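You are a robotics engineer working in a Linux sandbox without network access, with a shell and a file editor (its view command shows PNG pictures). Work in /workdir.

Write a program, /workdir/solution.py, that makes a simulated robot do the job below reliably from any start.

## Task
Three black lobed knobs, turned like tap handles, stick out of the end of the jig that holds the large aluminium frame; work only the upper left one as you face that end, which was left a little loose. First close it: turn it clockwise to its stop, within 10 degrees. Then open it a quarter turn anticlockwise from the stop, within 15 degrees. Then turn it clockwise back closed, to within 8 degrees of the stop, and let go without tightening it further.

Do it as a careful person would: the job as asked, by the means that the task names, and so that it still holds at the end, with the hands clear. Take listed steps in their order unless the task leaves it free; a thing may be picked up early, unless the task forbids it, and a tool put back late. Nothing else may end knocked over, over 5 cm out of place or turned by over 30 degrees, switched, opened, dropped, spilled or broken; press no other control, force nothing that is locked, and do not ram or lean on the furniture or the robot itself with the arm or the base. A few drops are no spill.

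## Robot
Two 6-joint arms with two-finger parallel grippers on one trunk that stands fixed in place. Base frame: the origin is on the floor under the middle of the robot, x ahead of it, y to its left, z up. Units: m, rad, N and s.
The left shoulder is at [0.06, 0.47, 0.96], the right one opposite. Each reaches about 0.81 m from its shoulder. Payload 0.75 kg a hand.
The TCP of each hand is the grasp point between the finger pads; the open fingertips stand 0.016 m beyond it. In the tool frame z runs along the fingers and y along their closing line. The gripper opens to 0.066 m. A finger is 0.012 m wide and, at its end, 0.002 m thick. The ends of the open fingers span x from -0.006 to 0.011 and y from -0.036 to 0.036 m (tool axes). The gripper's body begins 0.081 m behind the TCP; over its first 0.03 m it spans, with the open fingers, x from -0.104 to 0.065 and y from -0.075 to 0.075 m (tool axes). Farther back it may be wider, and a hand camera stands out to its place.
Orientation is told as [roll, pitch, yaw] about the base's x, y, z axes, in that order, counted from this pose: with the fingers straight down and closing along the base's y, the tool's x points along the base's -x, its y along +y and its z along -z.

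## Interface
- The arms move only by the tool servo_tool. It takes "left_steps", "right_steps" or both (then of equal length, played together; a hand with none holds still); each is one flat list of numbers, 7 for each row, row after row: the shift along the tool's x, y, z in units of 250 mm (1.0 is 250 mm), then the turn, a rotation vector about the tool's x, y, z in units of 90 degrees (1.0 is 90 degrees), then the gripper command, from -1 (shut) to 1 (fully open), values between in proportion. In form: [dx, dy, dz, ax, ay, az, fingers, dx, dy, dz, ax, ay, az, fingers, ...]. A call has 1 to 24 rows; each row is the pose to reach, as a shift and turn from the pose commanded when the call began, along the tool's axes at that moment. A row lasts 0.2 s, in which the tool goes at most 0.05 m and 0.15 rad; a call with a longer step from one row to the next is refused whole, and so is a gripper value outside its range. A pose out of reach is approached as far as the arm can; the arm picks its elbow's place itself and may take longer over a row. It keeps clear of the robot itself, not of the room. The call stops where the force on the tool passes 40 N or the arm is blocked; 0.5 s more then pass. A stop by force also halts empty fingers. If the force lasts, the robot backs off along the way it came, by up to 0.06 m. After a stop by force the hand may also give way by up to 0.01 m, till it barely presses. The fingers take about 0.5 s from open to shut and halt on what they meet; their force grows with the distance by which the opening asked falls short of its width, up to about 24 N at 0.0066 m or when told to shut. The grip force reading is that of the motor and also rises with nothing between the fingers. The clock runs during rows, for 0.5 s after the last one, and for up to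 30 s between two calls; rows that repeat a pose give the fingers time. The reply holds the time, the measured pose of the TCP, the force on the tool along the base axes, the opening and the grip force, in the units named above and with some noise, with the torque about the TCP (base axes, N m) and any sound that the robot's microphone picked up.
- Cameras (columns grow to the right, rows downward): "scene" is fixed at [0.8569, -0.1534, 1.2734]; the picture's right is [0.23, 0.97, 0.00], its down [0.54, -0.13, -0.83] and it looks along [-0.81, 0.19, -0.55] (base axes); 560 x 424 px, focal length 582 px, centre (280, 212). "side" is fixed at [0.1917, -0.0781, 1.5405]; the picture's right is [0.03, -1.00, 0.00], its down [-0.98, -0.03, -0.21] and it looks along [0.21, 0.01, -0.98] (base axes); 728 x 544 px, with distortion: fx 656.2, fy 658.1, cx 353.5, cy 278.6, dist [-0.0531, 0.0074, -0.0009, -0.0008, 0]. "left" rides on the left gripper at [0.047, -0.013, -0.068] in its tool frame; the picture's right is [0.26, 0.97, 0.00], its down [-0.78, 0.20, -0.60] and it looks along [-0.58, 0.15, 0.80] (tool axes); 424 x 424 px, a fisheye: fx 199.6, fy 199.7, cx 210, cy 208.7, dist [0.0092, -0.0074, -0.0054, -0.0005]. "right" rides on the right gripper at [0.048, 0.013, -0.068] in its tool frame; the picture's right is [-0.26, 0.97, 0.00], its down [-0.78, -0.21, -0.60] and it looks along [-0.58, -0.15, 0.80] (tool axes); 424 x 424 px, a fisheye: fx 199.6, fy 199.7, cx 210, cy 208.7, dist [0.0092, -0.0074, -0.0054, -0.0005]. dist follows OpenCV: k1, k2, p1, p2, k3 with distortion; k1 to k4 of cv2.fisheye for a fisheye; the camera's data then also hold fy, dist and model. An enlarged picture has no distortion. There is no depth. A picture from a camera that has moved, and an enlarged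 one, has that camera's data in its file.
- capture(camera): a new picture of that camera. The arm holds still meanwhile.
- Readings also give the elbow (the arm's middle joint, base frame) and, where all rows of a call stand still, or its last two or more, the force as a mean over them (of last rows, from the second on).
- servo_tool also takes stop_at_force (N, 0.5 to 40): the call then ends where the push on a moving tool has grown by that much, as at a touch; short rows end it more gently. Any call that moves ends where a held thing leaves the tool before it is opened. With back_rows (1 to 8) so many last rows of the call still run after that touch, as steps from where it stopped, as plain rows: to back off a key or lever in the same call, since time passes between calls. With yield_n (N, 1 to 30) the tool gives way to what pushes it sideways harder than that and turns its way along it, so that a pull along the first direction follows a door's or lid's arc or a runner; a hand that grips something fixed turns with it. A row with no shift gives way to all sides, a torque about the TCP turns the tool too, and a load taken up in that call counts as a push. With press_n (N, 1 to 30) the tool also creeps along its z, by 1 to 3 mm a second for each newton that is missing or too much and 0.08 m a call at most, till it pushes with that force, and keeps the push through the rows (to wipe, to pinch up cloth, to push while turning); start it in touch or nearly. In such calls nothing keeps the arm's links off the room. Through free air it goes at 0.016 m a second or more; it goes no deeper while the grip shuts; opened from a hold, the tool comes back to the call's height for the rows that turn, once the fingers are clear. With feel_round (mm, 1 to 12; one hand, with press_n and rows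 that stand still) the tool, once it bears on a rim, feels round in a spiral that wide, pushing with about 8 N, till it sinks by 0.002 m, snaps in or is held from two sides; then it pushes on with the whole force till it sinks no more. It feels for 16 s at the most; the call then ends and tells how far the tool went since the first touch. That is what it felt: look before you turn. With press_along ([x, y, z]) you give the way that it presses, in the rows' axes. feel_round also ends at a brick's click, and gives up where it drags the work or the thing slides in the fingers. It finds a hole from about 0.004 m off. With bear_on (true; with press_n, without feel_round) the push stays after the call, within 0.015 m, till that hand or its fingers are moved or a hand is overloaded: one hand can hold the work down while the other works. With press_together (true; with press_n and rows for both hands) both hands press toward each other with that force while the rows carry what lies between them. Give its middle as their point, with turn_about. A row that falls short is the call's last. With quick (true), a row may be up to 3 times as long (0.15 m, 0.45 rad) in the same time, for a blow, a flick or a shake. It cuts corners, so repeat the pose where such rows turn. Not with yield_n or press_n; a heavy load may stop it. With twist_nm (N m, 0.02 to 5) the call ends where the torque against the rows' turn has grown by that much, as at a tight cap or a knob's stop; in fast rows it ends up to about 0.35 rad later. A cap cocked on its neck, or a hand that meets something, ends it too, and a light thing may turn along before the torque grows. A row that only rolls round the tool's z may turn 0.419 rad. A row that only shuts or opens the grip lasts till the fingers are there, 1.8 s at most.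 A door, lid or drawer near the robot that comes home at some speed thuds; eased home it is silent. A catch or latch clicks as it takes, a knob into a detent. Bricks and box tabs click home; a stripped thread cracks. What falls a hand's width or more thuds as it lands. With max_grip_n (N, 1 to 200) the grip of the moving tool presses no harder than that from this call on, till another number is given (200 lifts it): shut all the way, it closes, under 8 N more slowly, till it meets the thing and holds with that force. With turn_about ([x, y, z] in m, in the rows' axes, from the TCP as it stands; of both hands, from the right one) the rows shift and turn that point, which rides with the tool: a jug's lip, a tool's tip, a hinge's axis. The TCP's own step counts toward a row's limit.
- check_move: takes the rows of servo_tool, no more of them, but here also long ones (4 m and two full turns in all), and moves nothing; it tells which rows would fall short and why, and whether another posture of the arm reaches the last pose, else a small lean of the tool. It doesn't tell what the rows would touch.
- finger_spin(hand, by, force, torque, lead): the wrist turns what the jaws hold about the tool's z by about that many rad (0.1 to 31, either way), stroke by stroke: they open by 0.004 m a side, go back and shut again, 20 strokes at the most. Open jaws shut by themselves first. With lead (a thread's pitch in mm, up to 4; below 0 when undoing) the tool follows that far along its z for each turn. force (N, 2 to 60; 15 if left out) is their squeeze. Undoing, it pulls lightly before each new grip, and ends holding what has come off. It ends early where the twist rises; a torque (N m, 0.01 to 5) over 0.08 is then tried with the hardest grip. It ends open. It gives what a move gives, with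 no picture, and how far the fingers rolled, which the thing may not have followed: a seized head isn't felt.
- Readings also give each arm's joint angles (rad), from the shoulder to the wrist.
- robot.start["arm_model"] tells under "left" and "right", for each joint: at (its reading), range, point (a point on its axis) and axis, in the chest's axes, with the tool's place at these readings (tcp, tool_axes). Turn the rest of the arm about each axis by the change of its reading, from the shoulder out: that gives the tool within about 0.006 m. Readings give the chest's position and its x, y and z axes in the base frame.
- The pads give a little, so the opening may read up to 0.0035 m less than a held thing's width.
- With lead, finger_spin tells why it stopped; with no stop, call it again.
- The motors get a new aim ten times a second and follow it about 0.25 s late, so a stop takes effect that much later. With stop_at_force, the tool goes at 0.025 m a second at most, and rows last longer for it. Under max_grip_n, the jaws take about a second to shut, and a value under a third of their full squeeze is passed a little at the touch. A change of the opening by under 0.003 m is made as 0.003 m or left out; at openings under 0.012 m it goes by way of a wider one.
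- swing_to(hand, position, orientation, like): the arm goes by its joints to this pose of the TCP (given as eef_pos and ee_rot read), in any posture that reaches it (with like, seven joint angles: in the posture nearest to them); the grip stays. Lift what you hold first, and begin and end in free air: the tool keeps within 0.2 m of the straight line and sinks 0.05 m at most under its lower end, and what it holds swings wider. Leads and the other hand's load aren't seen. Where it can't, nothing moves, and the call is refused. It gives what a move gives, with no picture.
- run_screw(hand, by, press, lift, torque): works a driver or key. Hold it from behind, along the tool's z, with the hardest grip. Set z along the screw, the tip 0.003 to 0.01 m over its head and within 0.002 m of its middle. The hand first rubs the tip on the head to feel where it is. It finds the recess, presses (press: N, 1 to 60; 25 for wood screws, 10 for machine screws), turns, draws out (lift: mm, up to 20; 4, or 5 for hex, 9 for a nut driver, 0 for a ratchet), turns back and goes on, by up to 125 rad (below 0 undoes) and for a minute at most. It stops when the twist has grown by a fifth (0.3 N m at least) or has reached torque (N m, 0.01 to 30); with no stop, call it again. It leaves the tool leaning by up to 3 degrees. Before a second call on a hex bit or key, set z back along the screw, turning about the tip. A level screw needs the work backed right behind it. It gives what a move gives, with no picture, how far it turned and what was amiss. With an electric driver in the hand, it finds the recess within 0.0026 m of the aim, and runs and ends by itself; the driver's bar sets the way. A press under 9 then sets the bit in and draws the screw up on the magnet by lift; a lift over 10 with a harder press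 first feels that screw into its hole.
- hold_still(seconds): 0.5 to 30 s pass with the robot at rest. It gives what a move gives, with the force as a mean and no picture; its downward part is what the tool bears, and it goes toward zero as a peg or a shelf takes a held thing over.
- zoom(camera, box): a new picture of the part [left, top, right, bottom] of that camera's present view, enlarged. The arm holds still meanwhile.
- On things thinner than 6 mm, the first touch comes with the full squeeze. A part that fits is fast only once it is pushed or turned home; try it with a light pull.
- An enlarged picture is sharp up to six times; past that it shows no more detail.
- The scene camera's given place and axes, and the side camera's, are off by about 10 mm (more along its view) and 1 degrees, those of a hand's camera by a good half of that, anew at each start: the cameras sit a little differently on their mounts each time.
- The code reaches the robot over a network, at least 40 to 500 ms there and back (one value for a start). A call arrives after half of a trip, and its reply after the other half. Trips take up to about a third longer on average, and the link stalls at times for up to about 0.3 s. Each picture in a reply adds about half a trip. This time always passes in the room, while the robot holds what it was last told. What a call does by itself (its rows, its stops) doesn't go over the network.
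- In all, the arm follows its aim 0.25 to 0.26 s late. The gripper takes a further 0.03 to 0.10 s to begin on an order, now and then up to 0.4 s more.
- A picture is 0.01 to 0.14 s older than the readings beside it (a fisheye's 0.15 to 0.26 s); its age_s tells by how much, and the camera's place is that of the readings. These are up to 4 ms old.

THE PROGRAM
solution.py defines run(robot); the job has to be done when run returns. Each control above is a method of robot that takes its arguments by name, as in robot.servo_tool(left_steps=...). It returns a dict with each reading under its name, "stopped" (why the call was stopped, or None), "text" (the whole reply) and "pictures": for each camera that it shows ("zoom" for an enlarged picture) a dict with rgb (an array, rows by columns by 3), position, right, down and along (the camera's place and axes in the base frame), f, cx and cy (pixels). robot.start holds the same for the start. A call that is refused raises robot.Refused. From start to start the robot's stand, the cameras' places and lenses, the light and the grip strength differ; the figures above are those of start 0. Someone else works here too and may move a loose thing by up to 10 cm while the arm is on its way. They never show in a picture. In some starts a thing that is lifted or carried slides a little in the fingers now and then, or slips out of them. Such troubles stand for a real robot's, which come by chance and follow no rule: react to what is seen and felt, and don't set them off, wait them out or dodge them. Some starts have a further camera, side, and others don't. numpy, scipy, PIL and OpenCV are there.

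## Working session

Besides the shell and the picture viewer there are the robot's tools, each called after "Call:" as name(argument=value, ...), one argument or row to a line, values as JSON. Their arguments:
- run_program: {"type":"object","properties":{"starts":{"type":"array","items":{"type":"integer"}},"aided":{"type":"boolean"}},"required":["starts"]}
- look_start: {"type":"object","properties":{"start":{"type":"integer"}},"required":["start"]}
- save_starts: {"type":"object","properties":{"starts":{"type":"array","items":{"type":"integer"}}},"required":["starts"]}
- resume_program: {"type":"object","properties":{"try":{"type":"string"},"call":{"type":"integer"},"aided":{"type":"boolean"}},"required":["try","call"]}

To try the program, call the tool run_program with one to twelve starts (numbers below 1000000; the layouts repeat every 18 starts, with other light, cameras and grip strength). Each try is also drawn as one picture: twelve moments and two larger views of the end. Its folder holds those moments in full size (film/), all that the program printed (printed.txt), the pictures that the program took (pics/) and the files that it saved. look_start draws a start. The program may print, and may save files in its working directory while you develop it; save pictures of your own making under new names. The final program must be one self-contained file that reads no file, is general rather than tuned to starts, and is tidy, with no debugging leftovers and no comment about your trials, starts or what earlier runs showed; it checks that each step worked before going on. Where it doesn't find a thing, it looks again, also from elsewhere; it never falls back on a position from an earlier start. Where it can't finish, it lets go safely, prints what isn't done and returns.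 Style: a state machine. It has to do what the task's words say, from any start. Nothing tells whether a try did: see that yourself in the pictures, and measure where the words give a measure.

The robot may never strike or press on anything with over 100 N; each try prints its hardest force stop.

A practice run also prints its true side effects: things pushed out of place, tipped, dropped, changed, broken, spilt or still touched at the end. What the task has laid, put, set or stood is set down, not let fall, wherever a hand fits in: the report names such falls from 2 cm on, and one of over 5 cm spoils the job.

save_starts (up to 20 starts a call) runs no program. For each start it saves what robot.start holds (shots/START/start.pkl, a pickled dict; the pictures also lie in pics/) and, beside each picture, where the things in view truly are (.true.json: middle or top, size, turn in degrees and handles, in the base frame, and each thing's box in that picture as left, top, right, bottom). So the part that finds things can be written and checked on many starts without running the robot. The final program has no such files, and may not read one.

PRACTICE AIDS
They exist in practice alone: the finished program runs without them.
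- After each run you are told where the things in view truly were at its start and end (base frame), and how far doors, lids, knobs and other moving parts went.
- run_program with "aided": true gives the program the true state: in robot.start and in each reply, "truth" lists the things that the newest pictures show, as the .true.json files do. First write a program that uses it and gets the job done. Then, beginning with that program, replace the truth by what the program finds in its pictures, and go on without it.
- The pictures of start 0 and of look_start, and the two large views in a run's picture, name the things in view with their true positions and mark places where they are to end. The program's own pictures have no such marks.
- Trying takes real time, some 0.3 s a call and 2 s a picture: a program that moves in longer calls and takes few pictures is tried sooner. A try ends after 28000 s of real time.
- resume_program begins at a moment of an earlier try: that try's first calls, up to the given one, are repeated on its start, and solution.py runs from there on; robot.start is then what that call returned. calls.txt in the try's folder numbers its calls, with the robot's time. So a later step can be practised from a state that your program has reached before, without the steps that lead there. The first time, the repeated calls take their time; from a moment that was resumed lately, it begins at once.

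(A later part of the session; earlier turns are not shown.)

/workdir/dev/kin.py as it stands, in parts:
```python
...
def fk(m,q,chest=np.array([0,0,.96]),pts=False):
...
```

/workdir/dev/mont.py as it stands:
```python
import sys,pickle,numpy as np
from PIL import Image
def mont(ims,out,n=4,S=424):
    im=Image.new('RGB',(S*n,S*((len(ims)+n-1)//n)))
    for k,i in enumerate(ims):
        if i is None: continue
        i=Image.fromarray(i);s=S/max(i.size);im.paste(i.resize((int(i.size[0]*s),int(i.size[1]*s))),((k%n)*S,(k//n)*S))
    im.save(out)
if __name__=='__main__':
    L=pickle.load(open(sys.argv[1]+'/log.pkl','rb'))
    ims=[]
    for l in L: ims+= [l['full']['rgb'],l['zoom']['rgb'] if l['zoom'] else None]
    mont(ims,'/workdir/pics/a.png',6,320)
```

Call:
run_program(
  starts=[0,1,2,3,4,5,6,7],
  aided=true,
)

```text
start 0: the program ran to its end; ended at 28 s after 50 calls; force stops 0; side effects: none; picture: runs/004_start0/film.png
truly, at the start (base frame, m): left end-stop knob middle [0.397, -0.013, 0.785], turned to 315.0 degrees (shut 0.0, open 360.0)
truly, at the end (base frame, m): left end-stop knob middle [0.397, -0.013, 0.785], turned to 315.0 degrees (shut 0.0, open 360.0)
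truly, parts that move: left end-stop knob turns from 0 (shut) to 360 (open) degrees: 315 at the start, 315 to 315 on the way, 315 at the end
0.209]
0 0 0.047 0
t 18.6 p [0.35, -0.0612, 0.7875] rot [0.014, -1.524, 0.792] F [-0.5, -5.9, 10.9] T [-0.31, 0.33, 0.1] gap 0.0655 0.1 q [1.051, 0.915, 0.0, 2.122, 0.248, -1.422, -0.026] stop None [] [315.0]
t 19.4 p [0.3499, -0.0613, 0.7875] rot [0.033, -1.529, 0.771] F [-1.2, -4.5, 10.7] T [-0.32, 0.25, -0.01] gap 0.0655 0.0 q [1.051, 0.92, 0.0, 2.121, 0.248, -1.429, -0.024] stop None [] [315.0]
   err [-0.002 -0.003  0.002] [-1.653  1.733  1.066]
0 0 0.047 60
t 20.6 p [0.3498, -0.0601, 0.7873] rot [1.356, -1.407, -0.551] F [-2.6, -3.5, 11.5] T [-0.32, 0.27, -0.11] gap 0.0655 0.0 q [1.052, 0.925, 0.0, 2.114, 0.246, -1.436, 0.134] stop None [] [315.0]
t 21.4 p [0.3497, -0.06, 0.7872] rot [1.36, -1.407, -0.555] F [-2.9, -3.3, 9.7] T [-0.3, 0.28, -0.08] gap 0.0655 0.0 q [1.052, 0.927, 0.0, 2.114, 0.246, -1.438, 0.134] stop None [] [315.0]
   err [-0.002 -0.002  0.002] [-36.834 -35.056   2.062]
0 0 0.047 120
t 22.4 p [0.3498, -0.0599, 0.7872] rot [1.363, -1.407, -0.559] F [-2.8, -3.0, 10.1] T [-0.28, 0.25, -0.1] gap 0.0655 0.1 q [1.052, 0.927, 0.0, 2.114, 0.246, -1.438, 0.134] stop None [] [315.0]
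t 23.1 p [0.3499, -0.0598, 0.7872] rot [1.365, -1.407, -0.56] F [-2.7, -3.2, 9.9] T [-0.26, 0.23, -0.11] gap 0.0655 0.1 q [1.051, 0.927, 0.0, 2.112, 0.246, -1.438, 0.134] stop None [] [315.0]
   err [-0.002 -0.002  0.002] [-78.385 -78.33    2.698]
0 0 0.047 -60
t 24.1 p [0.3499, -0.0597, 0.7872] rot [1.367, -1.407, -0.562] F [-1.9, -2.5, 9.4] T [-0.24, 0.21, -0.11] gap 0.0655 0.0 q [1.051, 0.927, 0.0, 2.112, 0.246, -1.438, 0.134] stop None [] [315.0]
   err [-0.002 -0.001  0.002] [5.079 7.892 1.121]
t 24.9 p [0.35, -0.0597, 0.7872] rot [1.368, -1.407, -0.564] F [-2.1, -2.8, 7.8] T [-0.24, 0.2, -0.09] gap 0.0655 0.1 q [1.051, 0.929, 0.0, 2.112, 0.246, -1.438, 0.134] stop None [] [315.0]
t 25.7 p [0.35, -0.0596, 0.7872] rot [1.37, -1.407, -0.566] F [-2.1, -1.7, 8.0] T [-0.25, 0.2, -0.08] gap 0.0655 0.0 q [1.051, 0.929, 0.0, 2.112, 0.246, -1.438, 0.134] stop None [] [315.0]
   err [-0.002 -0.001  0.002] [47.238 50.584 -0.061]
0 0 0.047 -120
t 26.7 p [0.35, -0.0596, 0.7872] rot [1.372, -1.407, -0.567] F [-2.1, -1.3, 8.2] T [-0.23, 0.21, -0.04] gap 0.0655 0.1 q [1.051, 0.929, 0.0, 2.112, 0.246, -1.438, 0.134] stop None [] [315.0]
t 27.4 p [0.3502, -0.0595, 0.7871] rot [1.374, -1.407, -0.569] F [-1.5, -1.4, 8.1] T [-0.23, 0.2, -0.1] gap 0.0655 0.0 q [1.051, 0.929, 0.0, 2.11, 0.246, -1.438, 0.134] stop None [] [315.0]
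   err [-0.002 -0.001  0.002] [89.631 93.039 -1.38 ]

start 1: the program ran to its end; ended at 39 s after 50 calls; force stops 0; side effects: none; picture: runs/004_start1/film.png
truly, at the start (base frame, m): left end-stop knob middle [0.468, 0.058, 0.785], turned to 315.0 degrees (shut 0.0, open 360.0)
truly, at the end (base frame, m): left end-stop knob middle [0.468, 0.058, 0.785], turned to 311.0 degrees (shut 0.0, open 360.0)
truly, parts that move: left end-stop knob turns from 0 (shut) to 360 (open) degrees: 315 at the start, 311 to 315 on the way, 311 at the end
1] [ 0.353 -0.007 -0.516]
0 0 0.047 0
t 19.5 p [0.4224, 0.0111, 0.785] rot [-0.543, -1.565, 1.333] F [-4.3, -8.5, 9.5] T [-0.2, 0.21, 0.08] gap 0.0659 0.1 q [0.991, 1.035, 0.0, 1.707, 0.218, -1.173, -0.087] stop None [] [311.0]
t 20.3 p [0.4228, 0.0119, 0.7846] rot [-2.915, -1.571, -2.581] F [-3.7, -6.9, 9.7] T [-0.3, 0.3, 0.09] gap 0.0659 0.2 q [0.993, 1.038, 0.0, 1.7, 0.223, -1.178, -0.087] stop None [] [311.0]
   err [ 0.001  0.    -0.   ] [-0.006  0.01   0.102]
0 0 0.047 60
t 23.1 p [0.4201, 0.0141, 0.7842] rot [1.58, -0.527, -0.789] F [-0.6, -0.6, 4.4] T [-0.18, 0.24, -0.08] gap 0.0659 0.1 q [1.004, 1.045, 0.0, 1.695, 0.234, -1.187, 0.951] stop None [] [311.0]
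t 23.9 p [0.4203, 0.0134, 0.7838] rot [1.578, -0.527, -0.787] F [2.7, 4.1, -1.8] T [0.26, -0.23, -0.13] gap 0.0659 0.1 q [1.0, 1.045, 0.0, 1.696, 0.23, -1.185, 0.955] stop None [] [311.0]
   err [-0.001  0.002 -0.001] [ 0.114 -0.39   0.115]
0 0 0.047 120
t 26.6 p [0.4208, 0.0098, 0.7777] rot [1.55, 0.52, -0.796] F [2.0, 3.2, -5.2] T [0.26, -0.26, -0.08] gap 0.0659 0.0 q [0.995, 1.045, 0.0, 1.705, 0.227, -1.171, 2.005] stop None [] [311.0]
t 27.4 p [0.4208, 0.0097, 0.7774] rot [1.548, 0.524, -0.796] F [5.1, 8.7, -10.0] T [-0.21, 0.22, -0.03] gap 0.0659 0.2 q [0.995, 1.045, 0.0, 1.707, 0.227, -1.171, 2.009] stop None [] [311.0]
   err [-0.001 -0.002 -0.008] [-0.779  0.82   0.046]
0 0 0.047 -60
t 32.0 p [0.421, 0.0098, 0.782] rot [1.494, -1.564, -0.71] F [2.3, 5.1, -9.5] T [-0.18, 0.26, -0.09] gap 0.0659 0.1 q [0.995, 1.044, 0.0, 1.705, 0.229, -1.187, -0.082] stop None [] [311.0]
   err [-0.001 -0.002 -0.003] [ 0.254  0.295 -0.08 ]
t 34.4 p [0.4219, 0.0103, 0.7829] rot [-1.567, -0.522, 2.351] F [-1.6, -2.1, -7.6] T [-0.06, 0.15, -0.06] gap 0.0659 0.1 q [0.995, 1.04, 0.0, 1.705, 0.232, -1.182, -1.138] stop None [] [311.0]
t 35.2 p [0.4219, 0.0106, 0.7835] rot [-1.569, -0.518, 2.353] F [-3.1, -5.3, -7.8] T [0.29, -0.29, 0.06] gap 0.0659 0.1 q [0.995, 1.04, 0.0, 1.703, 0.232, -1.182, -1.143] stop None [] [311.0]
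   err [ 0.    -0.001 -0.002] [-0.29  -0.163 -0.132]
0 0 0.047 -120
t 38.0 p [0.4229, 0.0123, 0.788] rot [-1.576, 0.515, 2.353] F [3.6, 4.6, -11.0] T [-0.09, 0.14, 0.01] gap 0.0659 0.0 q [0.997, 1.031, 0.0, 1.702, 0.23, -1.178, -2.176] stop None [] [311.0]
t 38.8 p [0.4221, 0.0132, 0.7884] rot [-1.576, 0.525, 2.356] F [2.8, 5.3, -10.2] T [0.17, -0.1, -0.12] gap 0.0659 0.1 q [0.997, 1.031, 0.0, 1.702, 0.227, -1.178, -2.187] stop None [] [311.0]
   err [0.    0.001 0.003] [ 0.126 -0.239  0.138]

start 2: the program ran to its end; ended at 37 s after 50 calls; force stops 0; side effects: none; picture: runs/004_start2/film.png
truly, at the start (base frame, m): left end-stop knob middle [0.468, -0.013, 0.785], turned to 315.0 degrees (shut 0.0, open 360.0)
truly, at the end (base frame, m): left end-stop knob middle [0.468, -0.013, 0.785], turned to 303.7 degrees (shut 0.0, open 360.0)
truly, parts that move: left end-stop knob turns from 0 (shut) to 360 (open) degrees: 315 at the start, 303.7 to 315 on the way, 303.7 at the end
0.] [ 0.182 -0.116 -0.327]
0 0 0.047 0
t 18.5 p [0.4229, -0.0571, 0.7843] rot [-0.387, -1.569, 1.176] F [-3.9, -6.5, 11.9] T [-0.34, 0.32, 0.15] gap 0.066 0.2 q [0.885, 0.983, 0.0, 1.93, 0.098, -1.34, -0.024] stop None [] [303.7]
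t 19.3 p [0.4228, -0.0567, 0.7852] rot [-3.133, -1.566, -2.361] F [0.9, 1.1, 4.2] T [-0.34, 0.34, 0.03] gap 0.066 0.0 q [0.887, 0.984, 0.0, 1.929, 0.101, -1.347, -0.024] stop None [] [303.7]
   err [0.001 0.002 0.   ] [ 0.193 -0.196  0.217]
0 0 0.047 60
t 21.9 p [0.4213, -0.0578, 0.7851] rot [1.58, -0.527, -0.796] F [4.7, 3.5, -0.1] T [-0.05, -0.01, 0.07] gap 0.066 0.0 q [0.892, 0.984, 0.0, 1.934, 0.113, -1.356, 1.019] stop None [] [303.7]
t 22.7 p [0.4195, -0.0573, 0.7842] rot [1.574, -0.518, -0.784] F [2.2, 5.1, -3.7] T [0.27, -0.33, -0.12] gap 0.066 0.0 q [0.89, 0.984, 0.0, 1.937, 0.103, -1.356, 1.03] stop None [] [303.7]
   err [-0.002  0.001 -0.001] [0.339 0.114 0.171]
0 0 0.047 120
t 25.4 p [0.4211, -0.0602, 0.7807] rot [1.557, 0.518, -0.792] F [1.3, 5.0, -6.5] T [0.32, -0.26, -0.11] gap 0.066 0.0 q [0.885, 0.984, 0.0, 1.941, 0.101, -1.344, 2.066] stop None [] [303.7]
t 26.1 p [0.4211, -0.0603, 0.7807] rot [1.555, 0.527, -0.793] F [1.8, -0.2, -3.5] T [-0.2, 0.2, -0.01] gap 0.066 0.0 q [0.885, 0.984, 0.0, 1.941, 0.101, -1.344, 2.075] stop None [] [303.7]
   err [-0.001 -0.002 -0.004] [-0.413  0.693  0.018]
0 0 0.047 -60
t 30.6 p [0.4221, -0.0603, 0.7834] rot [1.295, -1.564, -0.515] F [-1.5, -2.3, -1.3] T [-0.22, 0.26, -0.04] gap 0.066 0.2 q [0.887, 0.984, 0.0, 1.939, 0.11, -1.351, -0.017] stop None [] [303.7]
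   err [ 0.    -0.002 -0.002] [ 0.191  0.339 -0.309]
t 33.0 p [0.4209, -0.0582, 0.7838] rot [-1.569, -0.524, 2.361] F [-2.9, -3.0, -5.2] T [0.33, -0.29, -0.07] gap 0.066 0.0 q [0.887, 0.983, 0.0, 1.937, 0.098, -1.349, -1.07] stop None [] [303.7]
t 33.8 p [0.4219, -0.0592, 0.783] rot [-1.563, -0.513, 2.349] F [-0.2, -2.5, -8.1] T [0.3, -0.3, 0.12] gap 0.066 0.0 q [0.887, 0.983, 0.0, 1.937, 0.11, -1.346, -1.082] stop None [] [303.7]
   err [ 0.    -0.001 -0.002] [-0.704 -0.152 -0.191]
0 0 0.047 -120
t 36.4 p [0.422, -0.0583, 0.7846] rot [-1.571, 0.513, 2.353] F [-1.3, -1.9, -8.4] T [0.3, -0.29, -0.04] gap 0.066 0.1 q [0.888, 0.983, 0.0, 1.936, 0.108, -1.349, -2.11] stop None [] [303.7]
t 37.2 p [0.4207, -0.057, 0.785] rot [-1.571, 0.53, 2.361] F [-1.7, -0.9, -8.8] T [0.25, -0.18, 0.0] gap 0.066 0.0 q [0.888, 0.981, 0.0, 1.936, 0.099, -1.349, -2.124] stop None [] [303.7]
   err [-0.001  0.001  0.   ] [-0.252 -0.267  0.281]

start 3: the program ran to its end; ended at 50 s after 50 calls; force stops 0; side effects: none; picture: runs/004_start3/film.png
truly, at the start (base frame, m): left end-stop knob middle [0.433, -0.048, 0.785], turned to 315.0 degrees (shut 0.0, open 360.0)
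truly, at the end (base frame, m): left end-stop knob middle [0.433, -0.048, 0.785], turned to 304.7 degrees (shut 0.0, open 360.0)
truly, parts that move: left end-stop knob turns from 0 (shut) to 360 (open) degrees: 315 at the start, 304.7 to 315 on the way, 304.7 at the end
 ] [ 0.164 -0.138 -0.095]
0 0 0.047 0
t 26.0 p [0.3852, -0.0938, 0.786] rot [0.03, -1.564, 0.762] F [-3.4, -4.2, 10.6] T [-0.28, 0.29, 0.08] gap 0.066 0.1 q [0.901, 0.948, 0.0, 2.128, 0.108, -1.497, -0.007] stop None [] [304.7]
t 26.9 p [0.3873, -0.0935, 0.7844] rot [2.967, -1.564, -2.185] F [-3.2, -5.9, 11.2] T [-0.33, 0.33, 0.12] gap 0.066 0.0 q [0.904, 0.962, 0.0, 2.114, 0.122, -1.51, -0.007] stop None [] [304.7]
   err [ 0.001  0.001 -0.001] [ 0.319 -0.224 -0.195]
0 0 0.047 60
t 30.3 p [0.3872, -0.0927, 0.784] rot [1.578, -0.53, -0.789] F [0.4, 0.1, 3.2] T [-0.1, 0.07, 0.04] gap 0.066 0.0 q [0.904, 0.963, 0.0, 2.11, 0.117, -1.51, 1.031] stop None [] [304.7]
t 31.4 p [0.3868, -0.093, 0.7834] rot [1.576, -0.524, -0.785] F [2.6, 5.2, -4.4] T [0.14, -0.11, -0.12] gap 0.066 0.1 q [0.902, 0.963, 0.0, 2.114, 0.115, -1.51, 1.038] stop None [] [304.7]
   err [ 0.     0.001 -0.002] [ 0.166 -0.199  0.172]
0 0 0.047 120
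t 34.8 p [0.3862, -0.0964, 0.7806] rot [1.559, 0.522, -0.796] F [3.4, 3.9, -8.9] T [0.07, -0.13, 0.13] gap 0.066 0.1 q [0.901, 0.963, 0.0, 2.122, 0.119, -1.504, 2.086] stop None [] [304.7]
t 35.8 p [0.3847, -0.0954, 0.78] rot [1.553, 0.531, -0.791] F [2.6, 3.9, -12.1] T [0.05, -0.07, -0.1] gap 0.066 0.0 q [0.901, 0.963, 0.0, 2.124, 0.112, -1.503, 2.094] stop None [] [304.7]
   err [-0.002 -0.001 -0.005] [-0.321  0.924  0.192]
0 0 0.047 -60
t 41.0 p [0.3863, -0.0964, 0.7838] rot [0.424, -1.566, 0.356] F [1.1, -0.5, -8.0] T [-0.14, 0.15, 0.13] gap 0.066 0.0 q [0.901, 0.956, 0.0, 2.126, 0.12, -1.506, -0.005] stop None [] [304.7]
   err [-0.    -0.002 -0.001] [-0.096  0.257 -0.309]
t 43.8 p [0.385, -0.0945, 0.7838] rot [-1.564, -0.522, 2.361] F [-3.4, -0.8, -5.3] T [-0.09, 0.18, -0.14] gap 0.066 0.0 q [0.901, 0.955, 0.0, 2.126, 0.108, -1.504, -1.056] stop None [] [304.7]
t 44.7 p [0.3867, -0.0949, 0.7848] rot [-1.567, -0.522, 2.356] F [-2.9, -4.7, -2.9] T [-0.33, 0.32, 0.15] gap 0.066 0.1 q [0.899, 0.955, 0.0, 2.124, 0.113, -1.504, -1.058] stop None [] [304.7]
   err [-0.    -0.001 -0.   ] [-0.198  0.069  0.097]
0 0 0.047 -120
t 48.0 p [0.3884, -0.0941, 0.7873] rot [-1.579, 0.52, 2.342] F [-4.5, -5.2, -0.8] T [-0.31, 0.33, -0.07] gap 0.066 0.1 q [0.904, 0.953, 0.0, 2.117, 0.129, -1.508, -2.101] stop None [] [304.7]
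t 49.0 p [0.387, -0.0925, 0.7879] rot [-1.581, 0.525, 2.353] F [-0.9, 0.3, -5.8] T [0.19, -0.13, -0.11] gap 0.066 0.1 q [0.904, 0.953, 0.0, 2.115, 0.117, -1.508, -2.105] stop None [] [304.7]
   err [0.    0.002 0.003] [ 0.3   -0.415  0.11 ]

start 4: the program ran to its end; ended at 27 s after 50 calls; force stops 0; side effects: none; picture: runs/004_start4/film.png
truly, at the start (base frame, m): left end-stop knob middle [0.397, -0.013, 0.785], turned to 315.0 degrees (shut 0.0, open 360.0)
truly, at the end (base frame, m): left end-stop knob middle [0.397, -0.013, 0.785], turned to 315.0 degrees (shut 0.0, open 360.0)
truly, parts that move: left end-stop knob turns from 0 (shut) to 360 (open) degrees: 315 at the start, 315 to 315 on the way, 315 at the end
.16  -0.093]
0 0 0.047 0
t 18.3 p [0.3504, -0.0605, 0.7881] rot [-0.023, -1.533, 0.833] F [-1.7, -6.0, 11.7] T [-0.27, 0.35, 0.07] gap 0.066 0.0 q [1.049, 0.922, 0.0, 2.117, 0.243, -1.431, -0.026] stop None [] [315.0]
t 19.1 p [0.3506, -0.0604, 0.7882] rot [-0.019, -1.534, 0.827] F [-2.3, -6.2, 10.6] T [-0.33, 0.35, 0.13] gap 0.066 0.1 q [1.049, 0.922, 0.0, 2.115, 0.243, -1.433, -0.026] stop None [] [315.0]
   err [-0.001 -0.002  0.003] [-1.535  1.445  1.295]
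0 0 0.047 60
t 20.3 p [0.3505, -0.0607, 0.7879] rot [1.291, -1.457, -0.487] F [-2.3, -5.4, 11.5] T [-0.37, 0.29, 0.04] gap 0.066 0.0 q [1.049, 0.927, 0.0, 2.115, 0.244, -1.442, 0.084] stop None [] [315.0]
t 21.0 p [0.3505, -0.0605, 0.7879] rot [1.297, -1.457, -0.492] F [-1.4, -4.7, 10.8] T [-0.37, 0.34, -0.03] gap 0.066 0.1 q [1.049, 0.927, 0.0, 2.114, 0.244, -1.442, 0.084] stop None [] [315.0]
   err [-0.001 -0.002  0.003] [-38.742 -37.248   1.954]
0 0 0.047 120
t 22.0 p [0.3505, -0.0603, 0.788] rot [1.304, -1.457, -0.497] F [-1.2, -4.1, 10.1] T [-0.36, 0.28, 0.0] gap 0.066 0.1 q [1.049, 0.927, 0.0, 2.114, 0.244, -1.442, 0.084] stop None [] [315.0]
t 22.8 p [0.3505, -0.0602, 0.788] rot [1.309, -1.458, -0.503] F [-1.8, -3.7, 9.7] T [-0.3, 0.25, 0.0] gap 0.066 0.2 q [1.049, 0.927, 0.0, 2.112, 0.244, -1.442, 0.084] stop None [] [315.0]
   err [-0.001 -0.002  0.003] [-80.312 -80.568   2.481]
0 0 0.047 -60
t 23.8 p [0.3505, -0.0601, 0.7881] rot [1.312, -1.459, -0.506] F [-1.6, -3.8, 9.9] T [-0.38, 0.25, 0.01] gap 0.066 0.1 q [1.051, 0.929, 0.0, 2.112, 0.244, -1.443, 0.084] stop None [] [315.0]
   err [-0.001 -0.002  0.003] [3.162 5.571 1.179]
t 24.6 p [0.3505, -0.06, 0.7881] rot [1.316, -1.459, -0.51] F [-1.1, -3.2, 9.4] T [-0.31, 0.24, 0.03] gap 0.066 0.1 q [1.051, 0.929, 0.0, 2.112, 0.244, -1.443, 0.084] stop None [] [315.0]
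t 25.4 p [0.3504, -0.0599, 0.7881] rot [1.32, -1.459, -0.513] F [-0.4, -2.9, 8.0] T [-0.32, 0.21, 0.03] gap 0.066 0.1 q [1.051, 0.929, 0.0, 2.112, 0.244, -1.443, 0.084] stop None [] [315.0]
   err [-0.001 -0.002  0.003] [45.262 48.332  0.256]
0 0 0.047 -120
t 26.4 p [0.3504, -0.0598, 0.7881] rot [1.323, -1.459, -0.517] F [0.1, -3.1, 8.4] T [-0.29, 0.19, -0.01] gap 0.066 0.1 q [1.051, 0.929, 0.0, 2.11, 0.244, -1.443, 0.084] stop None [] [315.0]
t 27.2 p [0.3504, -0.0597, 0.7881] rot [1.325, -1.459, -0.518] F [-0.8, -2.2, 8.3] T [-0.25, 0.18, 0.02] gap 0.066 0.1 q [1.051, 0.929, 0.0, 2.11, 0.244, -1.443, 0.084] stop None [] [315.0]
   err [-0.001 -0.001  0.003] [87.579 90.867 -0.975]

start 5: the program ran to its end; ended at 40 s after 50 calls; force stops 0; side effects: none; picture: runs/004_start5/film.png
truly, at the start (base frame, m): left end-stop knob middle [0.468, 0.058, 0.785], turned to 315.0 degrees (shut 0.0, open 360.0)
truly, at the end (base frame, m): left end-stop knob middle [0.468, 0.058, 0.785], turned to 315.0 degrees (shut 0.0, open 360.0)
truly, parts that move: left end-stop knob turns from 0 (shut) to 360 (open) degrees: 315 at the start, 315 to 315 on the way, 315 at the end
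    0.    0.001] [ 0.31  -0.41  -0.372]
0 0 0.047 0
t 20.1 p [0.4218, 0.0121, 0.7835] rot [0.224, -1.564, 0.564] F [-5.3, -9.3, 10.4] T [-0.24, 0.26, 0.12] gap 0.0659 0.1 q [0.995, 1.037, 0.0, 1.703, 0.223, -1.171, -0.086] stop None [] [315.0]
t 20.9 p [0.4225, 0.0121, 0.7851] rot [-2.765, -1.569, -2.733] F [-0.2, -1.6, 4.5] T [-0.25, 0.26, 0.16] gap 0.0659 0.1 q [0.995, 1.04, 0.0, 1.698, 0.227, -1.178, -0.091] stop None [] [315.0]
   err [0.001 0.    0.   ] [ 0.041 -0.094 -0.012]
0 0 0.047 60
t 23.7 p [0.4222, 0.0122, 0.7865] rot [1.583, -0.529, -0.794] F [1.6, 1.6, 0.9] T [0.15, -0.22, 0.04] gap 0.0659 0.0 q [0.997, 1.04, 0.0, 1.698, 0.23, -1.189, 0.953] stop None [] [315.0]
t 24.5 p [0.4214, 0.0132, 0.7858] rot [1.578, -0.518, -0.783] F [1.2, 4.6, -0.8] T [0.28, -0.23, -0.12] gap 0.0659 0.1 q [0.997, 1.04, 0.0, 1.698, 0.222, -1.183, 0.965] stop None [] [315.0]
   err [-0.     0.001  0.001] [ 0.48  -0.026  0.343]
0 0 0.047 120
t 27.3 p [0.4219, 0.012, 0.7841] rot [1.571, 0.52, -0.787] F [2.3, 4.2, -0.5] T [0.2, -0.17, -0.11] gap 0.0659 0.0 q [0.997, 1.04, 0.0, 1.7, 0.23, -1.18, 2.0] stop None [] [315.0]
t 28.2 p [0.421, 0.011, 0.7827] rot [1.566, 0.522, -0.789] F [2.9, 5.4, -1.9] T [0.02, -0.07, -0.07] gap 0.0659 0.2 q [0.997, 1.04, 0.0, 1.705, 0.229, -1.18, 2.004] stop None [] [315.0]
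   err [-0.001 -0.001 -0.002] [-0.233  0.104 -0.069]
0 0 0.047 -60
t 32.8 p [0.4205, 0.0106, 0.7801] rot [0.55, -1.553, 0.237] F [-1.7, -0.2, 0.9] T [-0.15, 0.19, -0.08] gap 0.0659 0.1 q [0.997, 1.04, 0.0, 1.707, 0.227, -1.171, -0.079] stop None [] [315.0]
   err [-0.001 -0.001 -0.005] [-0.239  0.991  0.092]
t 35.2 p [0.422, 0.0095, 0.782] rot [-1.564, -0.518, 2.346] F [-2.8, -6.0, 1.4] T [0.14, -0.13, 0.03] gap 0.0659 0.1 q [0.997, 1.04, 0.0, 1.707, 0.236, -1.18, -1.143] stop None [] [315.0]
t 36.0 p [0.4211, 0.0108, 0.7825] rot [-1.566, -0.517, 2.355] F [-4.7, -6.8, 2.0] T [-0.11, 0.1, -0.12] gap 0.0659 0.1 q [0.997, 1.04, 0.0, 1.705, 0.227, -1.18, -1.143] stop None [] [315.0]
   err [-0.001 -0.001 -0.003] [-0.436 -0.098  0.068]
0 0 0.047 -120
t 38.8 p [0.4207, 0.0123, 0.7834] rot [-1.567, 0.517, 2.363] F [-1.0, 0.2, -4.4] T [-0.03, 0.13, -0.11] gap 0.0659 0.0 q [0.997, 1.04, 0.0, 1.702, 0.223, -1.178, -2.175] stop None [] [315.0]
t 39.6 p [0.4217, 0.0115, 0.7837] rot [-1.567, 0.524, 2.358] F [-1.0, -1.4, -2.4] T [-0.18, 0.18, 0.08] gap 0.0659 0.0 q [0.997, 1.04, 0.0, 1.702, 0.229, -1.178, -2.183] stop None [] [315.0]
   err [-0.    -0.    -0.001] [-0.15   0.117 -0.005]

start 6: the program ran to its end; ended at 53 s after 50 calls; force stops 0; side effects: none; picture: runs/004_start6/film.png
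truly, at the start (base frame, m): left end-stop knob middle [0.468, -0.013, 0.785], turned to 315.0 degrees (shut 0.0, open 360.0)
truly, at the end (base frame, m): left end-stop knob middle [0.468, -0.013, 0.785], turned to 281.8 degrees (shut 0.0, open 360.0)
truly, parts that move: left end-stop knob turns from 0 (shut) to 360 (open) degrees: 315 at the start, 281.8 to 315 on the way, 281.8 at the end
.025]
0 0 0.047 0
t 27.7 p [0.4246, -0.0608, 0.7859] rot [-0.612, -1.562, 1.401] F [-3.4, -7.9, 10.4] T [-0.27, 0.32, 0.08] gap 0.0658 0.0 q [0.873, 0.974, 0.0, 1.943, 0.086, -1.339, -0.024] stop None [] [281.8]
t 28.7 p [0.422, -0.0573, 0.7851] rot [-3.082, -1.564, -2.417] F [-3.0, -5.3, 10.5] T [-0.4, 0.29, 0.08] gap 0.0658 0.0 q [0.888, 0.986, 0.0, 1.932, 0.106, -1.354, -0.024] stop None [] [281.8]
   err [0.    0.001 0.   ] [ 0.258 -0.291 -0.069]
0 0 0.047 60
t 32.3 p [0.4208, -0.0562, 0.7847] rot [1.578, -0.527, -0.791] F [-2.7, -2.1, 5.1] T [0.05, -0.07, -0.01] gap 0.0658 0.0 q [0.894, 0.986, 0.0, 1.93, 0.113, -1.353, 1.018] stop None [] [281.8]
t 33.3 p [0.4221, -0.0573, 0.7825] rot [1.567, -0.522, -0.785] F [0.3, 1.5, -1.4] T [0.3, -0.29, -0.1] gap 0.0658 0.2 q [0.888, 0.986, 0.0, 1.93, 0.106, -1.344, 1.025] stop None [] [281.8]
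   err [ 0.     0.001 -0.003] [-0.069  0.198 -0.086]
0 0 0.047 120
t 36.9 p [0.4209, -0.0598, 0.7817] rot [1.566, 0.522, -0.787] F [1.6, 5.5, -3.5] T [-0.16, 0.12, -0.06] gap 0.0658 0.0 q [0.885, 0.986, 0.0, 1.939, 0.101, -1.353, 2.07] stop None [] [281.8]
t 38.0 p [0.4209, -0.0602, 0.7812] rot [1.562, 0.523, -0.789] F [4.2, 5.0, -8.9] T [0.04, -0.06, -0.03] gap 0.0658 0.0 q [0.885, 0.986, 0.0, 1.941, 0.101, -1.349, 2.072] stop None [] [281.8]
   err [-0.001 -0.002 -0.004] [-0.332  0.285  0.045]
0 0 0.047 -60
t 43.4 p [0.4211, -0.0604, 0.7804] rot [0.731, -1.553, 0.047] F [0.8, -0.9, -8.5] T [0.19, -0.15, 0.07] gap 0.0658 0.1 q [0.888, 0.984, 0.0, 1.941, 0.112, -1.342, -0.012] stop None [] [281.8]
   err [-0.001 -0.002 -0.005] [-0.052  1.018 -0.424]
t 46.0 p [0.4204, -0.0587, 0.7824] rot [-1.562, -0.517, 2.353] F [-2.0, -2.7, -4.8] T [-0.24, 0.35, -0.05] gap 0.0658 0.0 q [0.888, 0.984, 0.0, 1.939, 0.105, -1.346, -1.079] stop None [] [281.8]
t 47.0 p [0.4209, -0.0581, 0.7833] rot [-1.565, -0.513, 2.356] F [-3.7, -4.4, -6.2] T [0.02, 0.02, -0.06] gap 0.0658 0.1 q [0.888, 0.983, 0.0, 1.937, 0.105, -1.346, -1.08] stop None [] [281.8]
   err [-0.001  0.    -0.002] [-0.633 -0.225  0.153]
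0 0 0.047 -120
t 50.6 p [0.4226, -0.0578, 0.7856] rot [-1.575, 0.51, 2.358] F [-3.6, -4.7, -5.4] T [0.02, -0.03, 0.1] gap 0.0658 0.1 q [0.885, 0.981, 0.0, 1.934, 0.098, -1.349, -2.103] stop None [] [281.8]
t 51.6 p [0.4238, -0.0586, 0.7861] rot [-1.574, 0.525, 2.349] F [2.2, 1.5, -9.3] T [-0.21, 0.29, 0.11] gap 0.0658 0.0 q [0.885, 0.981, 0.0, 1.934, 0.108, -1.349, -2.121] stop None [] [281.8]
   err [ 0.002 -0.     0.001] [ 0.055 -0.169 -0.32 ]

start 7: the program ran to its end; ended at 43 s after 50 calls; force stops 0; side effects: none; picture: runs/004_start7/film.png
truly, at the start (base frame, m): left end-stop knob middle [0.433, -0.048, 0.785], turned to 315.0 degrees (shut 0.0, open 360.0)
truly, at the end (base frame, m): left end-stop knob middle [0.433, -0.048, 0.785], turned to 308.4 degrees (shut 0.0, open 360.0)
truly, parts that move: left end-stop knob turns from 0 (shut) to 360 (open) degrees: 315 at the start, 308.4 to 315 on the way, 308.4 at the end
134 0.004 0.011]
0 0 0.047 0
t 21.8 p [0.3884, -0.0972, 0.7865] rot [-2.812, -1.569, -2.681] F [-3.8, -5.6, 9.5] T [-0.16, 0.2, 0.07] gap 0.0659 0.0 q [0.888, 0.951, 0.0, 2.128, 0.098, -1.51, -0.007] stop None [] [308.4]
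t 22.7 p [0.3876, -0.0947, 0.7846] rot [-2.786, -1.566, -2.716] F [-4.4, -6.6, 8.8] T [0.23, -0.18, 0.05] gap 0.0659 0.1 q [0.901, 0.96, 0.0, 2.117, 0.12, -1.51, -0.01] stop None [] [308.4]
   err [ 0.001 -0.    -0.   ] [ 0.114 -0.25  -0.241]
0 0 0.047 60
t 25.7 p [0.3861, -0.0921, 0.7829] rot [1.567, -0.53, -0.78] F [-4.2, -1.8, 7.3] T [-0.27, 0.24, -0.07] gap 0.0659 0.1 q [0.906, 0.962, 0.0, 2.114, 0.117, -1.499, 1.031] stop None [] [308.4]
t 26.5 p [0.3866, -0.0924, 0.7849] rot [1.578, -0.525, -0.788] F [1.5, 2.2, 1.6] T [-0.26, 0.23, 0.11] gap 0.0659 0.0 q [0.906, 0.962, 0.0, 2.114, 0.119, -1.51, 1.037] stop None [] [308.4]
   err [-0.     0.002 -0.   ] [ 0.195 -0.31   0.058]
0 0 0.047 120
t 29.6 p [0.3878, -0.0951, 0.7831] rot [1.567, 0.524, -0.791] F [1.5, 4.7, -3.3] T [-0.07, 0.11, -0.09] gap 0.0659 0.1 q [0.899, 0.962, 0.0, 2.117, 0.119, -1.504, 2.087] stop None [] [308.4]
t 30.5 p [0.3872, -0.0965, 0.7819] rot [1.562, 0.525, -0.796] F [4.8, 3.6, -9.6] T [0.09, -0.17, 0.1] gap 0.0659 0.2 q [0.899, 0.962, 0.0, 2.122, 0.12, -1.504, 2.087] stop None [] [308.4]
   err [ 0.    -0.002 -0.003] [-0.25   0.367 -0.355]
0 0 0.047 -60
t 35.3 p [0.3842, -0.0948, 0.7825] rot [0.937, -1.561, -0.147] F [0.2, 0.5, -6.4] T [0.11, -0.1, 0.03] gap 0.0659 0.0 q [0.902, 0.96, 0.0, 2.124, 0.11, -1.508, 0.002] stop None [] [308.4]
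   err [-0.003 -0.001 -0.003] [0.083 0.555 0.264]
t 37.7 p [0.3859, -0.0957, 0.7825] rot [-1.562, -0.522, 2.353] F [-3.0, -2.1, -6.9] T [0.21, -0.21, -0.09] gap 0.0659 0.0 q [0.901, 0.96, 0.0, 2.124, 0.115, -1.504, -1.056] stop None [] [308.4]
t 38.6 p [0.386, -0.0954, 0.783] rot [-1.566, -0.52, 2.354] F [-4.1, -2.7, -4.5] T [-0.23, 0.29, -0.06] gap 0.0659 0.0 q [0.901, 0.958, 0.0, 2.124, 0.115, -1.506, -1.059] stop None [] [308.4]
   err [-0.001 -0.001 -0.002] [-0.314  0.023  0.011]
0 0 0.047 -120
t 41.6 p [0.3871, -0.0949, 0.7853] rot [-1.571, 0.518, 2.355] F [-4.9, -3.1, -6.3] T [0.06, -0.02, -0.11] gap 0.0659 0.0 q [0.901, 0.955, 0.0, 2.122, 0.117, -1.506, -2.098] stop None [] [308.4]
t 42.5 p [0.3873, -0.0943, 0.786] rot [-1.574, 0.526, 2.353] F [-3.4, -6.7, -2.8] T [0.13, -0.09, 0.1] gap 0.0659 0.0 q [0.901, 0.955, 0.0, 2.119, 0.117, -1.506, -2.105] stop None [] [308.4]
   err [ 0.001 -0.     0.001] [ 0.015 -0.21  -0.091]
```

```bash
cd /workdir; for i in 1 2 6; do grep -E "^t |^[0-9]+ [0-9]|^\[" runs/004_start$i/printed.txt | sed -n 6,14p | sed -E 's/ T \[[^]]*\]//; s/gap.*q \[/q [/' | cut -c1-200; done
```

```text
0 75 0.12 0
t 10.9 p [0.4333, 0.0199, 0.9031] rot [-0.005, -0.255, 0.779] F [-15.1, -20.5, -0.7] q [0.934, 0.862, 0.0, 0.752, -0.045, 1.276, 0.162] stop None [] [315.0]
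t 11.7 p [0.434, 0.0239, 0.9011] rot [0.0, -0.262, 0.783] F [-15.6, -21.6, -1.3] q [0.935, 0.876, 0.0, 0.735, -0.04, 1.272, 0.157] stop None [] [315.0]
10 20 0.085 0
[ 0.886  0.715  0.     1.941 -0.104 -0.736  0.051] 2.983881057091338e-13
t 15.1 p [0.404, -0.0244, 0.789] rot [0.009, -1.171, 0.953] F [6.8, 9.8, -11.1] q [0.888, 0.757, 0.0, 1.937, -0.103, -0.724, 0.051] stop None [] [311.0]
t 15.9 p [0.409, -0.0205, 0.8118] rot [-0.004, -1.222, 0.969] F [6.2, 9.5, -10.2] q [0.885, 0.721, 0.0, 1.939, -0.112, -0.742, 0.052] stop None [] [311.0]
5 10 0.065 0
t 17.4 p [0.4177, -0.0049, 0.8161] rot [0.016, -1.421, 0.854] F [-4.9, -8.3, 8.2] q [0.939, 0.833, 0.0, 1.869, 0.082, -0.981, -0.033] stop None [] [311.0]
0 75 0.12 0
t 10.4 p [0.4322, -0.0514, 0.9033] rot [-0.003, -0.257, 0.778] F [-12.7, -15.6, 0.6] q [0.852, 0.604, 0.0, 1.223, -0.024, 1.058, 0.084] stop None [] [315.0]
t 11.2 p [0.4338, -0.0466, 0.9015] rot [0.0, -0.264, 0.791] F [-13.5, -16.8, -1.0] q [0.853, 0.62, 0.0, 1.206, -0.019, 1.054, 0.068] stop None [] [315.0]
10 20 0.085 0
[ 0.752  0.644  0.     2.147 -0.255 -0.879  0.092] 8.288259047213866e-10
t 14.4 p [0.4087, -0.0891, 0.8113] rot [0.003, -1.21, 0.957] F [3.6, 5.2, 4.7] q [0.756, 0.646, 0.0, 2.142, -0.251, -0.864, 0.093] stop None [] [303.7]
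t 15.2 p [0.4081, -0.0915, 0.812] rot [0.005, -1.216, 0.957] F [2.9, 6.4, 3.1] q [0.75, 0.646, 0.0, 2.152, -0.257, -0.881, 0.093] stop None [] [303.7]
5 10 0.065 0
t 16.4 p [0.4132, -0.0781, 0.7948] rot [-0.007, -1.386, 0.88] F [-4.4, -7.3, 10.2] q [0.815, 0.815, 0.0, 2.084, -0.063, -1.141, 0.014] stop None [] [303.7]
0 75 0.12 0
t 16.2 p [0.4329, -0.0506, 0.9036] rot [-0.007, -0.256, 0.78] F [-12.4, -14.6, 0.1] q [0.853, 0.607, 0.0, 1.218, -0.03, 1.061, 0.084] stop None [] [315.0]
t 17.2 p [0.4331, -0.0468, 0.9015] rot [-0.002, -0.267, 0.792] F [-10.0, -12.0, 2.0] q [0.855, 0.614, 0.0, 1.213, -0.021, 1.047, 0.07] stop None [] [315.0]
10 20 0.085 0
[ 0.752  0.644  0.     2.147 -0.255 -0.88   0.091] 8.306335969107419e-10
t 21.3 p [0.4087, -0.0902, 0.8109] rot [0.003, -1.213, 0.953] F [3.1, 4.2, 4.1] q [0.756, 0.649, 0.0, 2.145, -0.246, -0.874, 0.089] stop None [] [281.8]
t 22.3 p [0.4079, -0.0911, 0.8101] rot [-0.002, -1.21, 0.971] F [0.5, 2.6, 2.4] q [0.749, 0.649, 0.0, 2.147, -0.269, -0.874, 0.094] stop None [] [281.8]
5 10 0.065 0
t 24.5 p [0.4125, -0.0759, 0.7966] rot [0.038, -1.39, 0.831] F [-5.2, -6.2, 9.9] q [0.824, 0.81, 0.0, 2.082, -0.049, -1.14, 0.019] stop None [] [281.8]
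```

View /workdir/runs/004_start6/film.png

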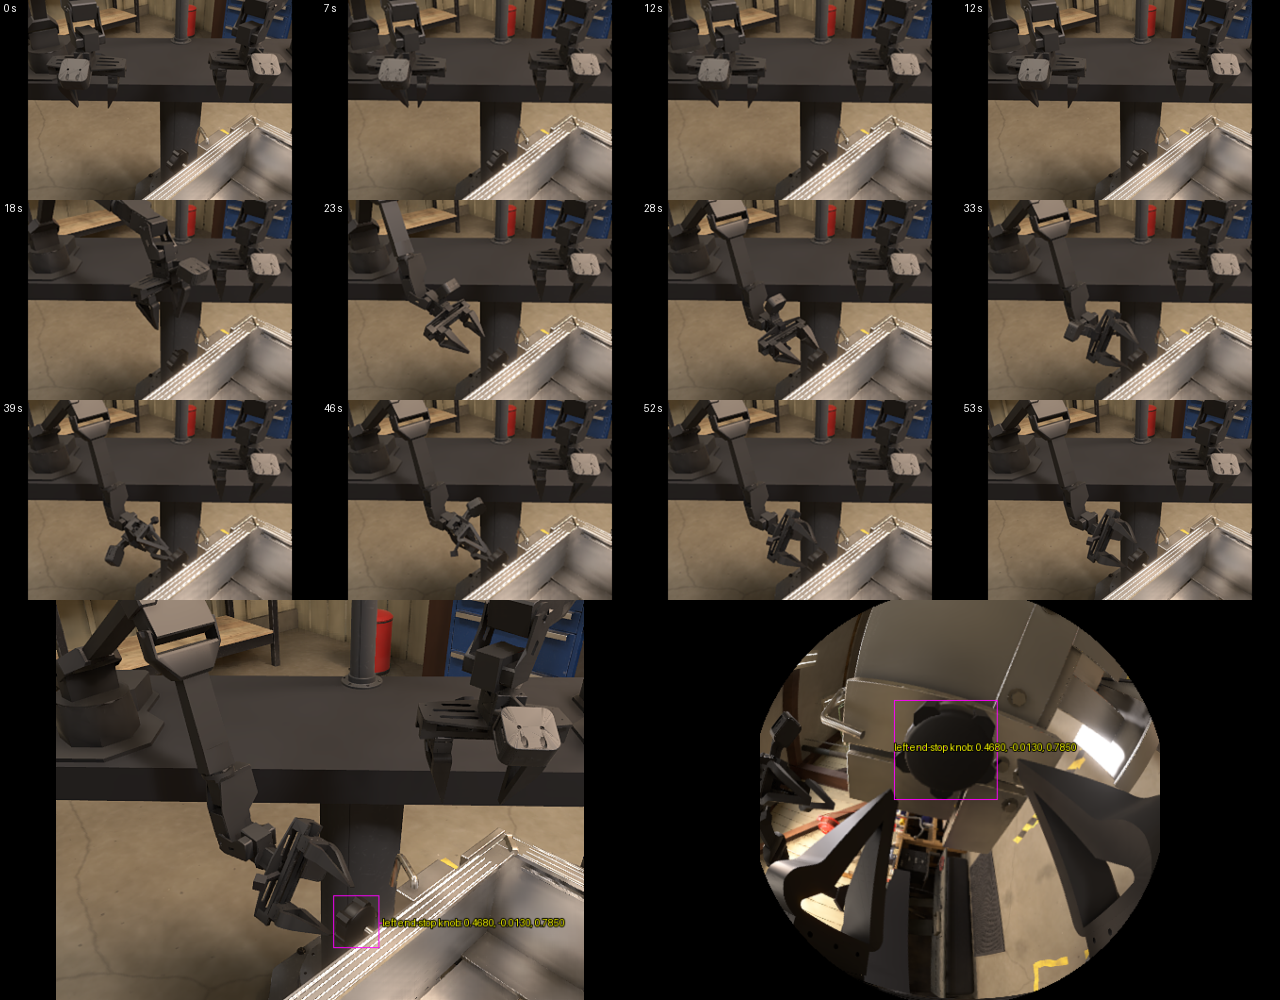

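```bash
cd /workdir/dev; python3 -c "
from kin import *
from mont import *
m=pickle.load(open('../shots/6/start.pkl','rb'))['arm_model']['right']
a=np.array([0.855, 0.614, 0.0, 1.213, -0.021, 1.047, 0.07]);b=np.array([0.756, 0.649, 0.0, 2.145, -0.246, -0.874, 0.089])
for t in np.linspace(0,1,6):
    p,R=fk(m,a+(b-a)*t);tip=p+.016*R[:,2];print(round(t,1),'tip - knob handle',tip-[.455,-.025,.785])
ims=[]
for i in (0,4):
    L=pickle.load(open(f'../runs/004_start{i}/log.pkl','rb'))
    ims+=[(255*(l['zoom']['rgb']/255.)**.6).astype('uint8') for l in L[:4]]
    print([(l['zoom']['f'],l['zoom']['cx'],l['zoom']['cy'],l['read']['right_finger_gap']) for l in L[:4]])
mont(ims,'../pics/a.png',4,424)
"
```

```text
0.0 tip - knob handle [-0.019 -0.018  0.102]
0.2 tip - knob handle [ 0.007 -0.014  0.061]
0.4 tip - knob handle [ 0.018 -0.016  0.031]
0.6 tip - knob handle [ 0.014 -0.023  0.014]
0.8 tip - knob handle [-0.006 -0.035  0.011]
1.0 tip - knob handle [-0.038 -0.053  0.021]
[(262.5, 211.8, 208.7, 0.066), (262.5, 211.8, 208.7, 0.0439), (262.5, 211.8, 208.7, 0.0221), (262.5, 211.8, 208.7, 0.0)]
[(262.5, 211.8, 208.7, 0.066), (262.5, 211.8, 208.7, 0.0439), (262.5, 211.8, 208.7, 0.022), (262.5, 211.8, 208.7, 0.0)]
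```

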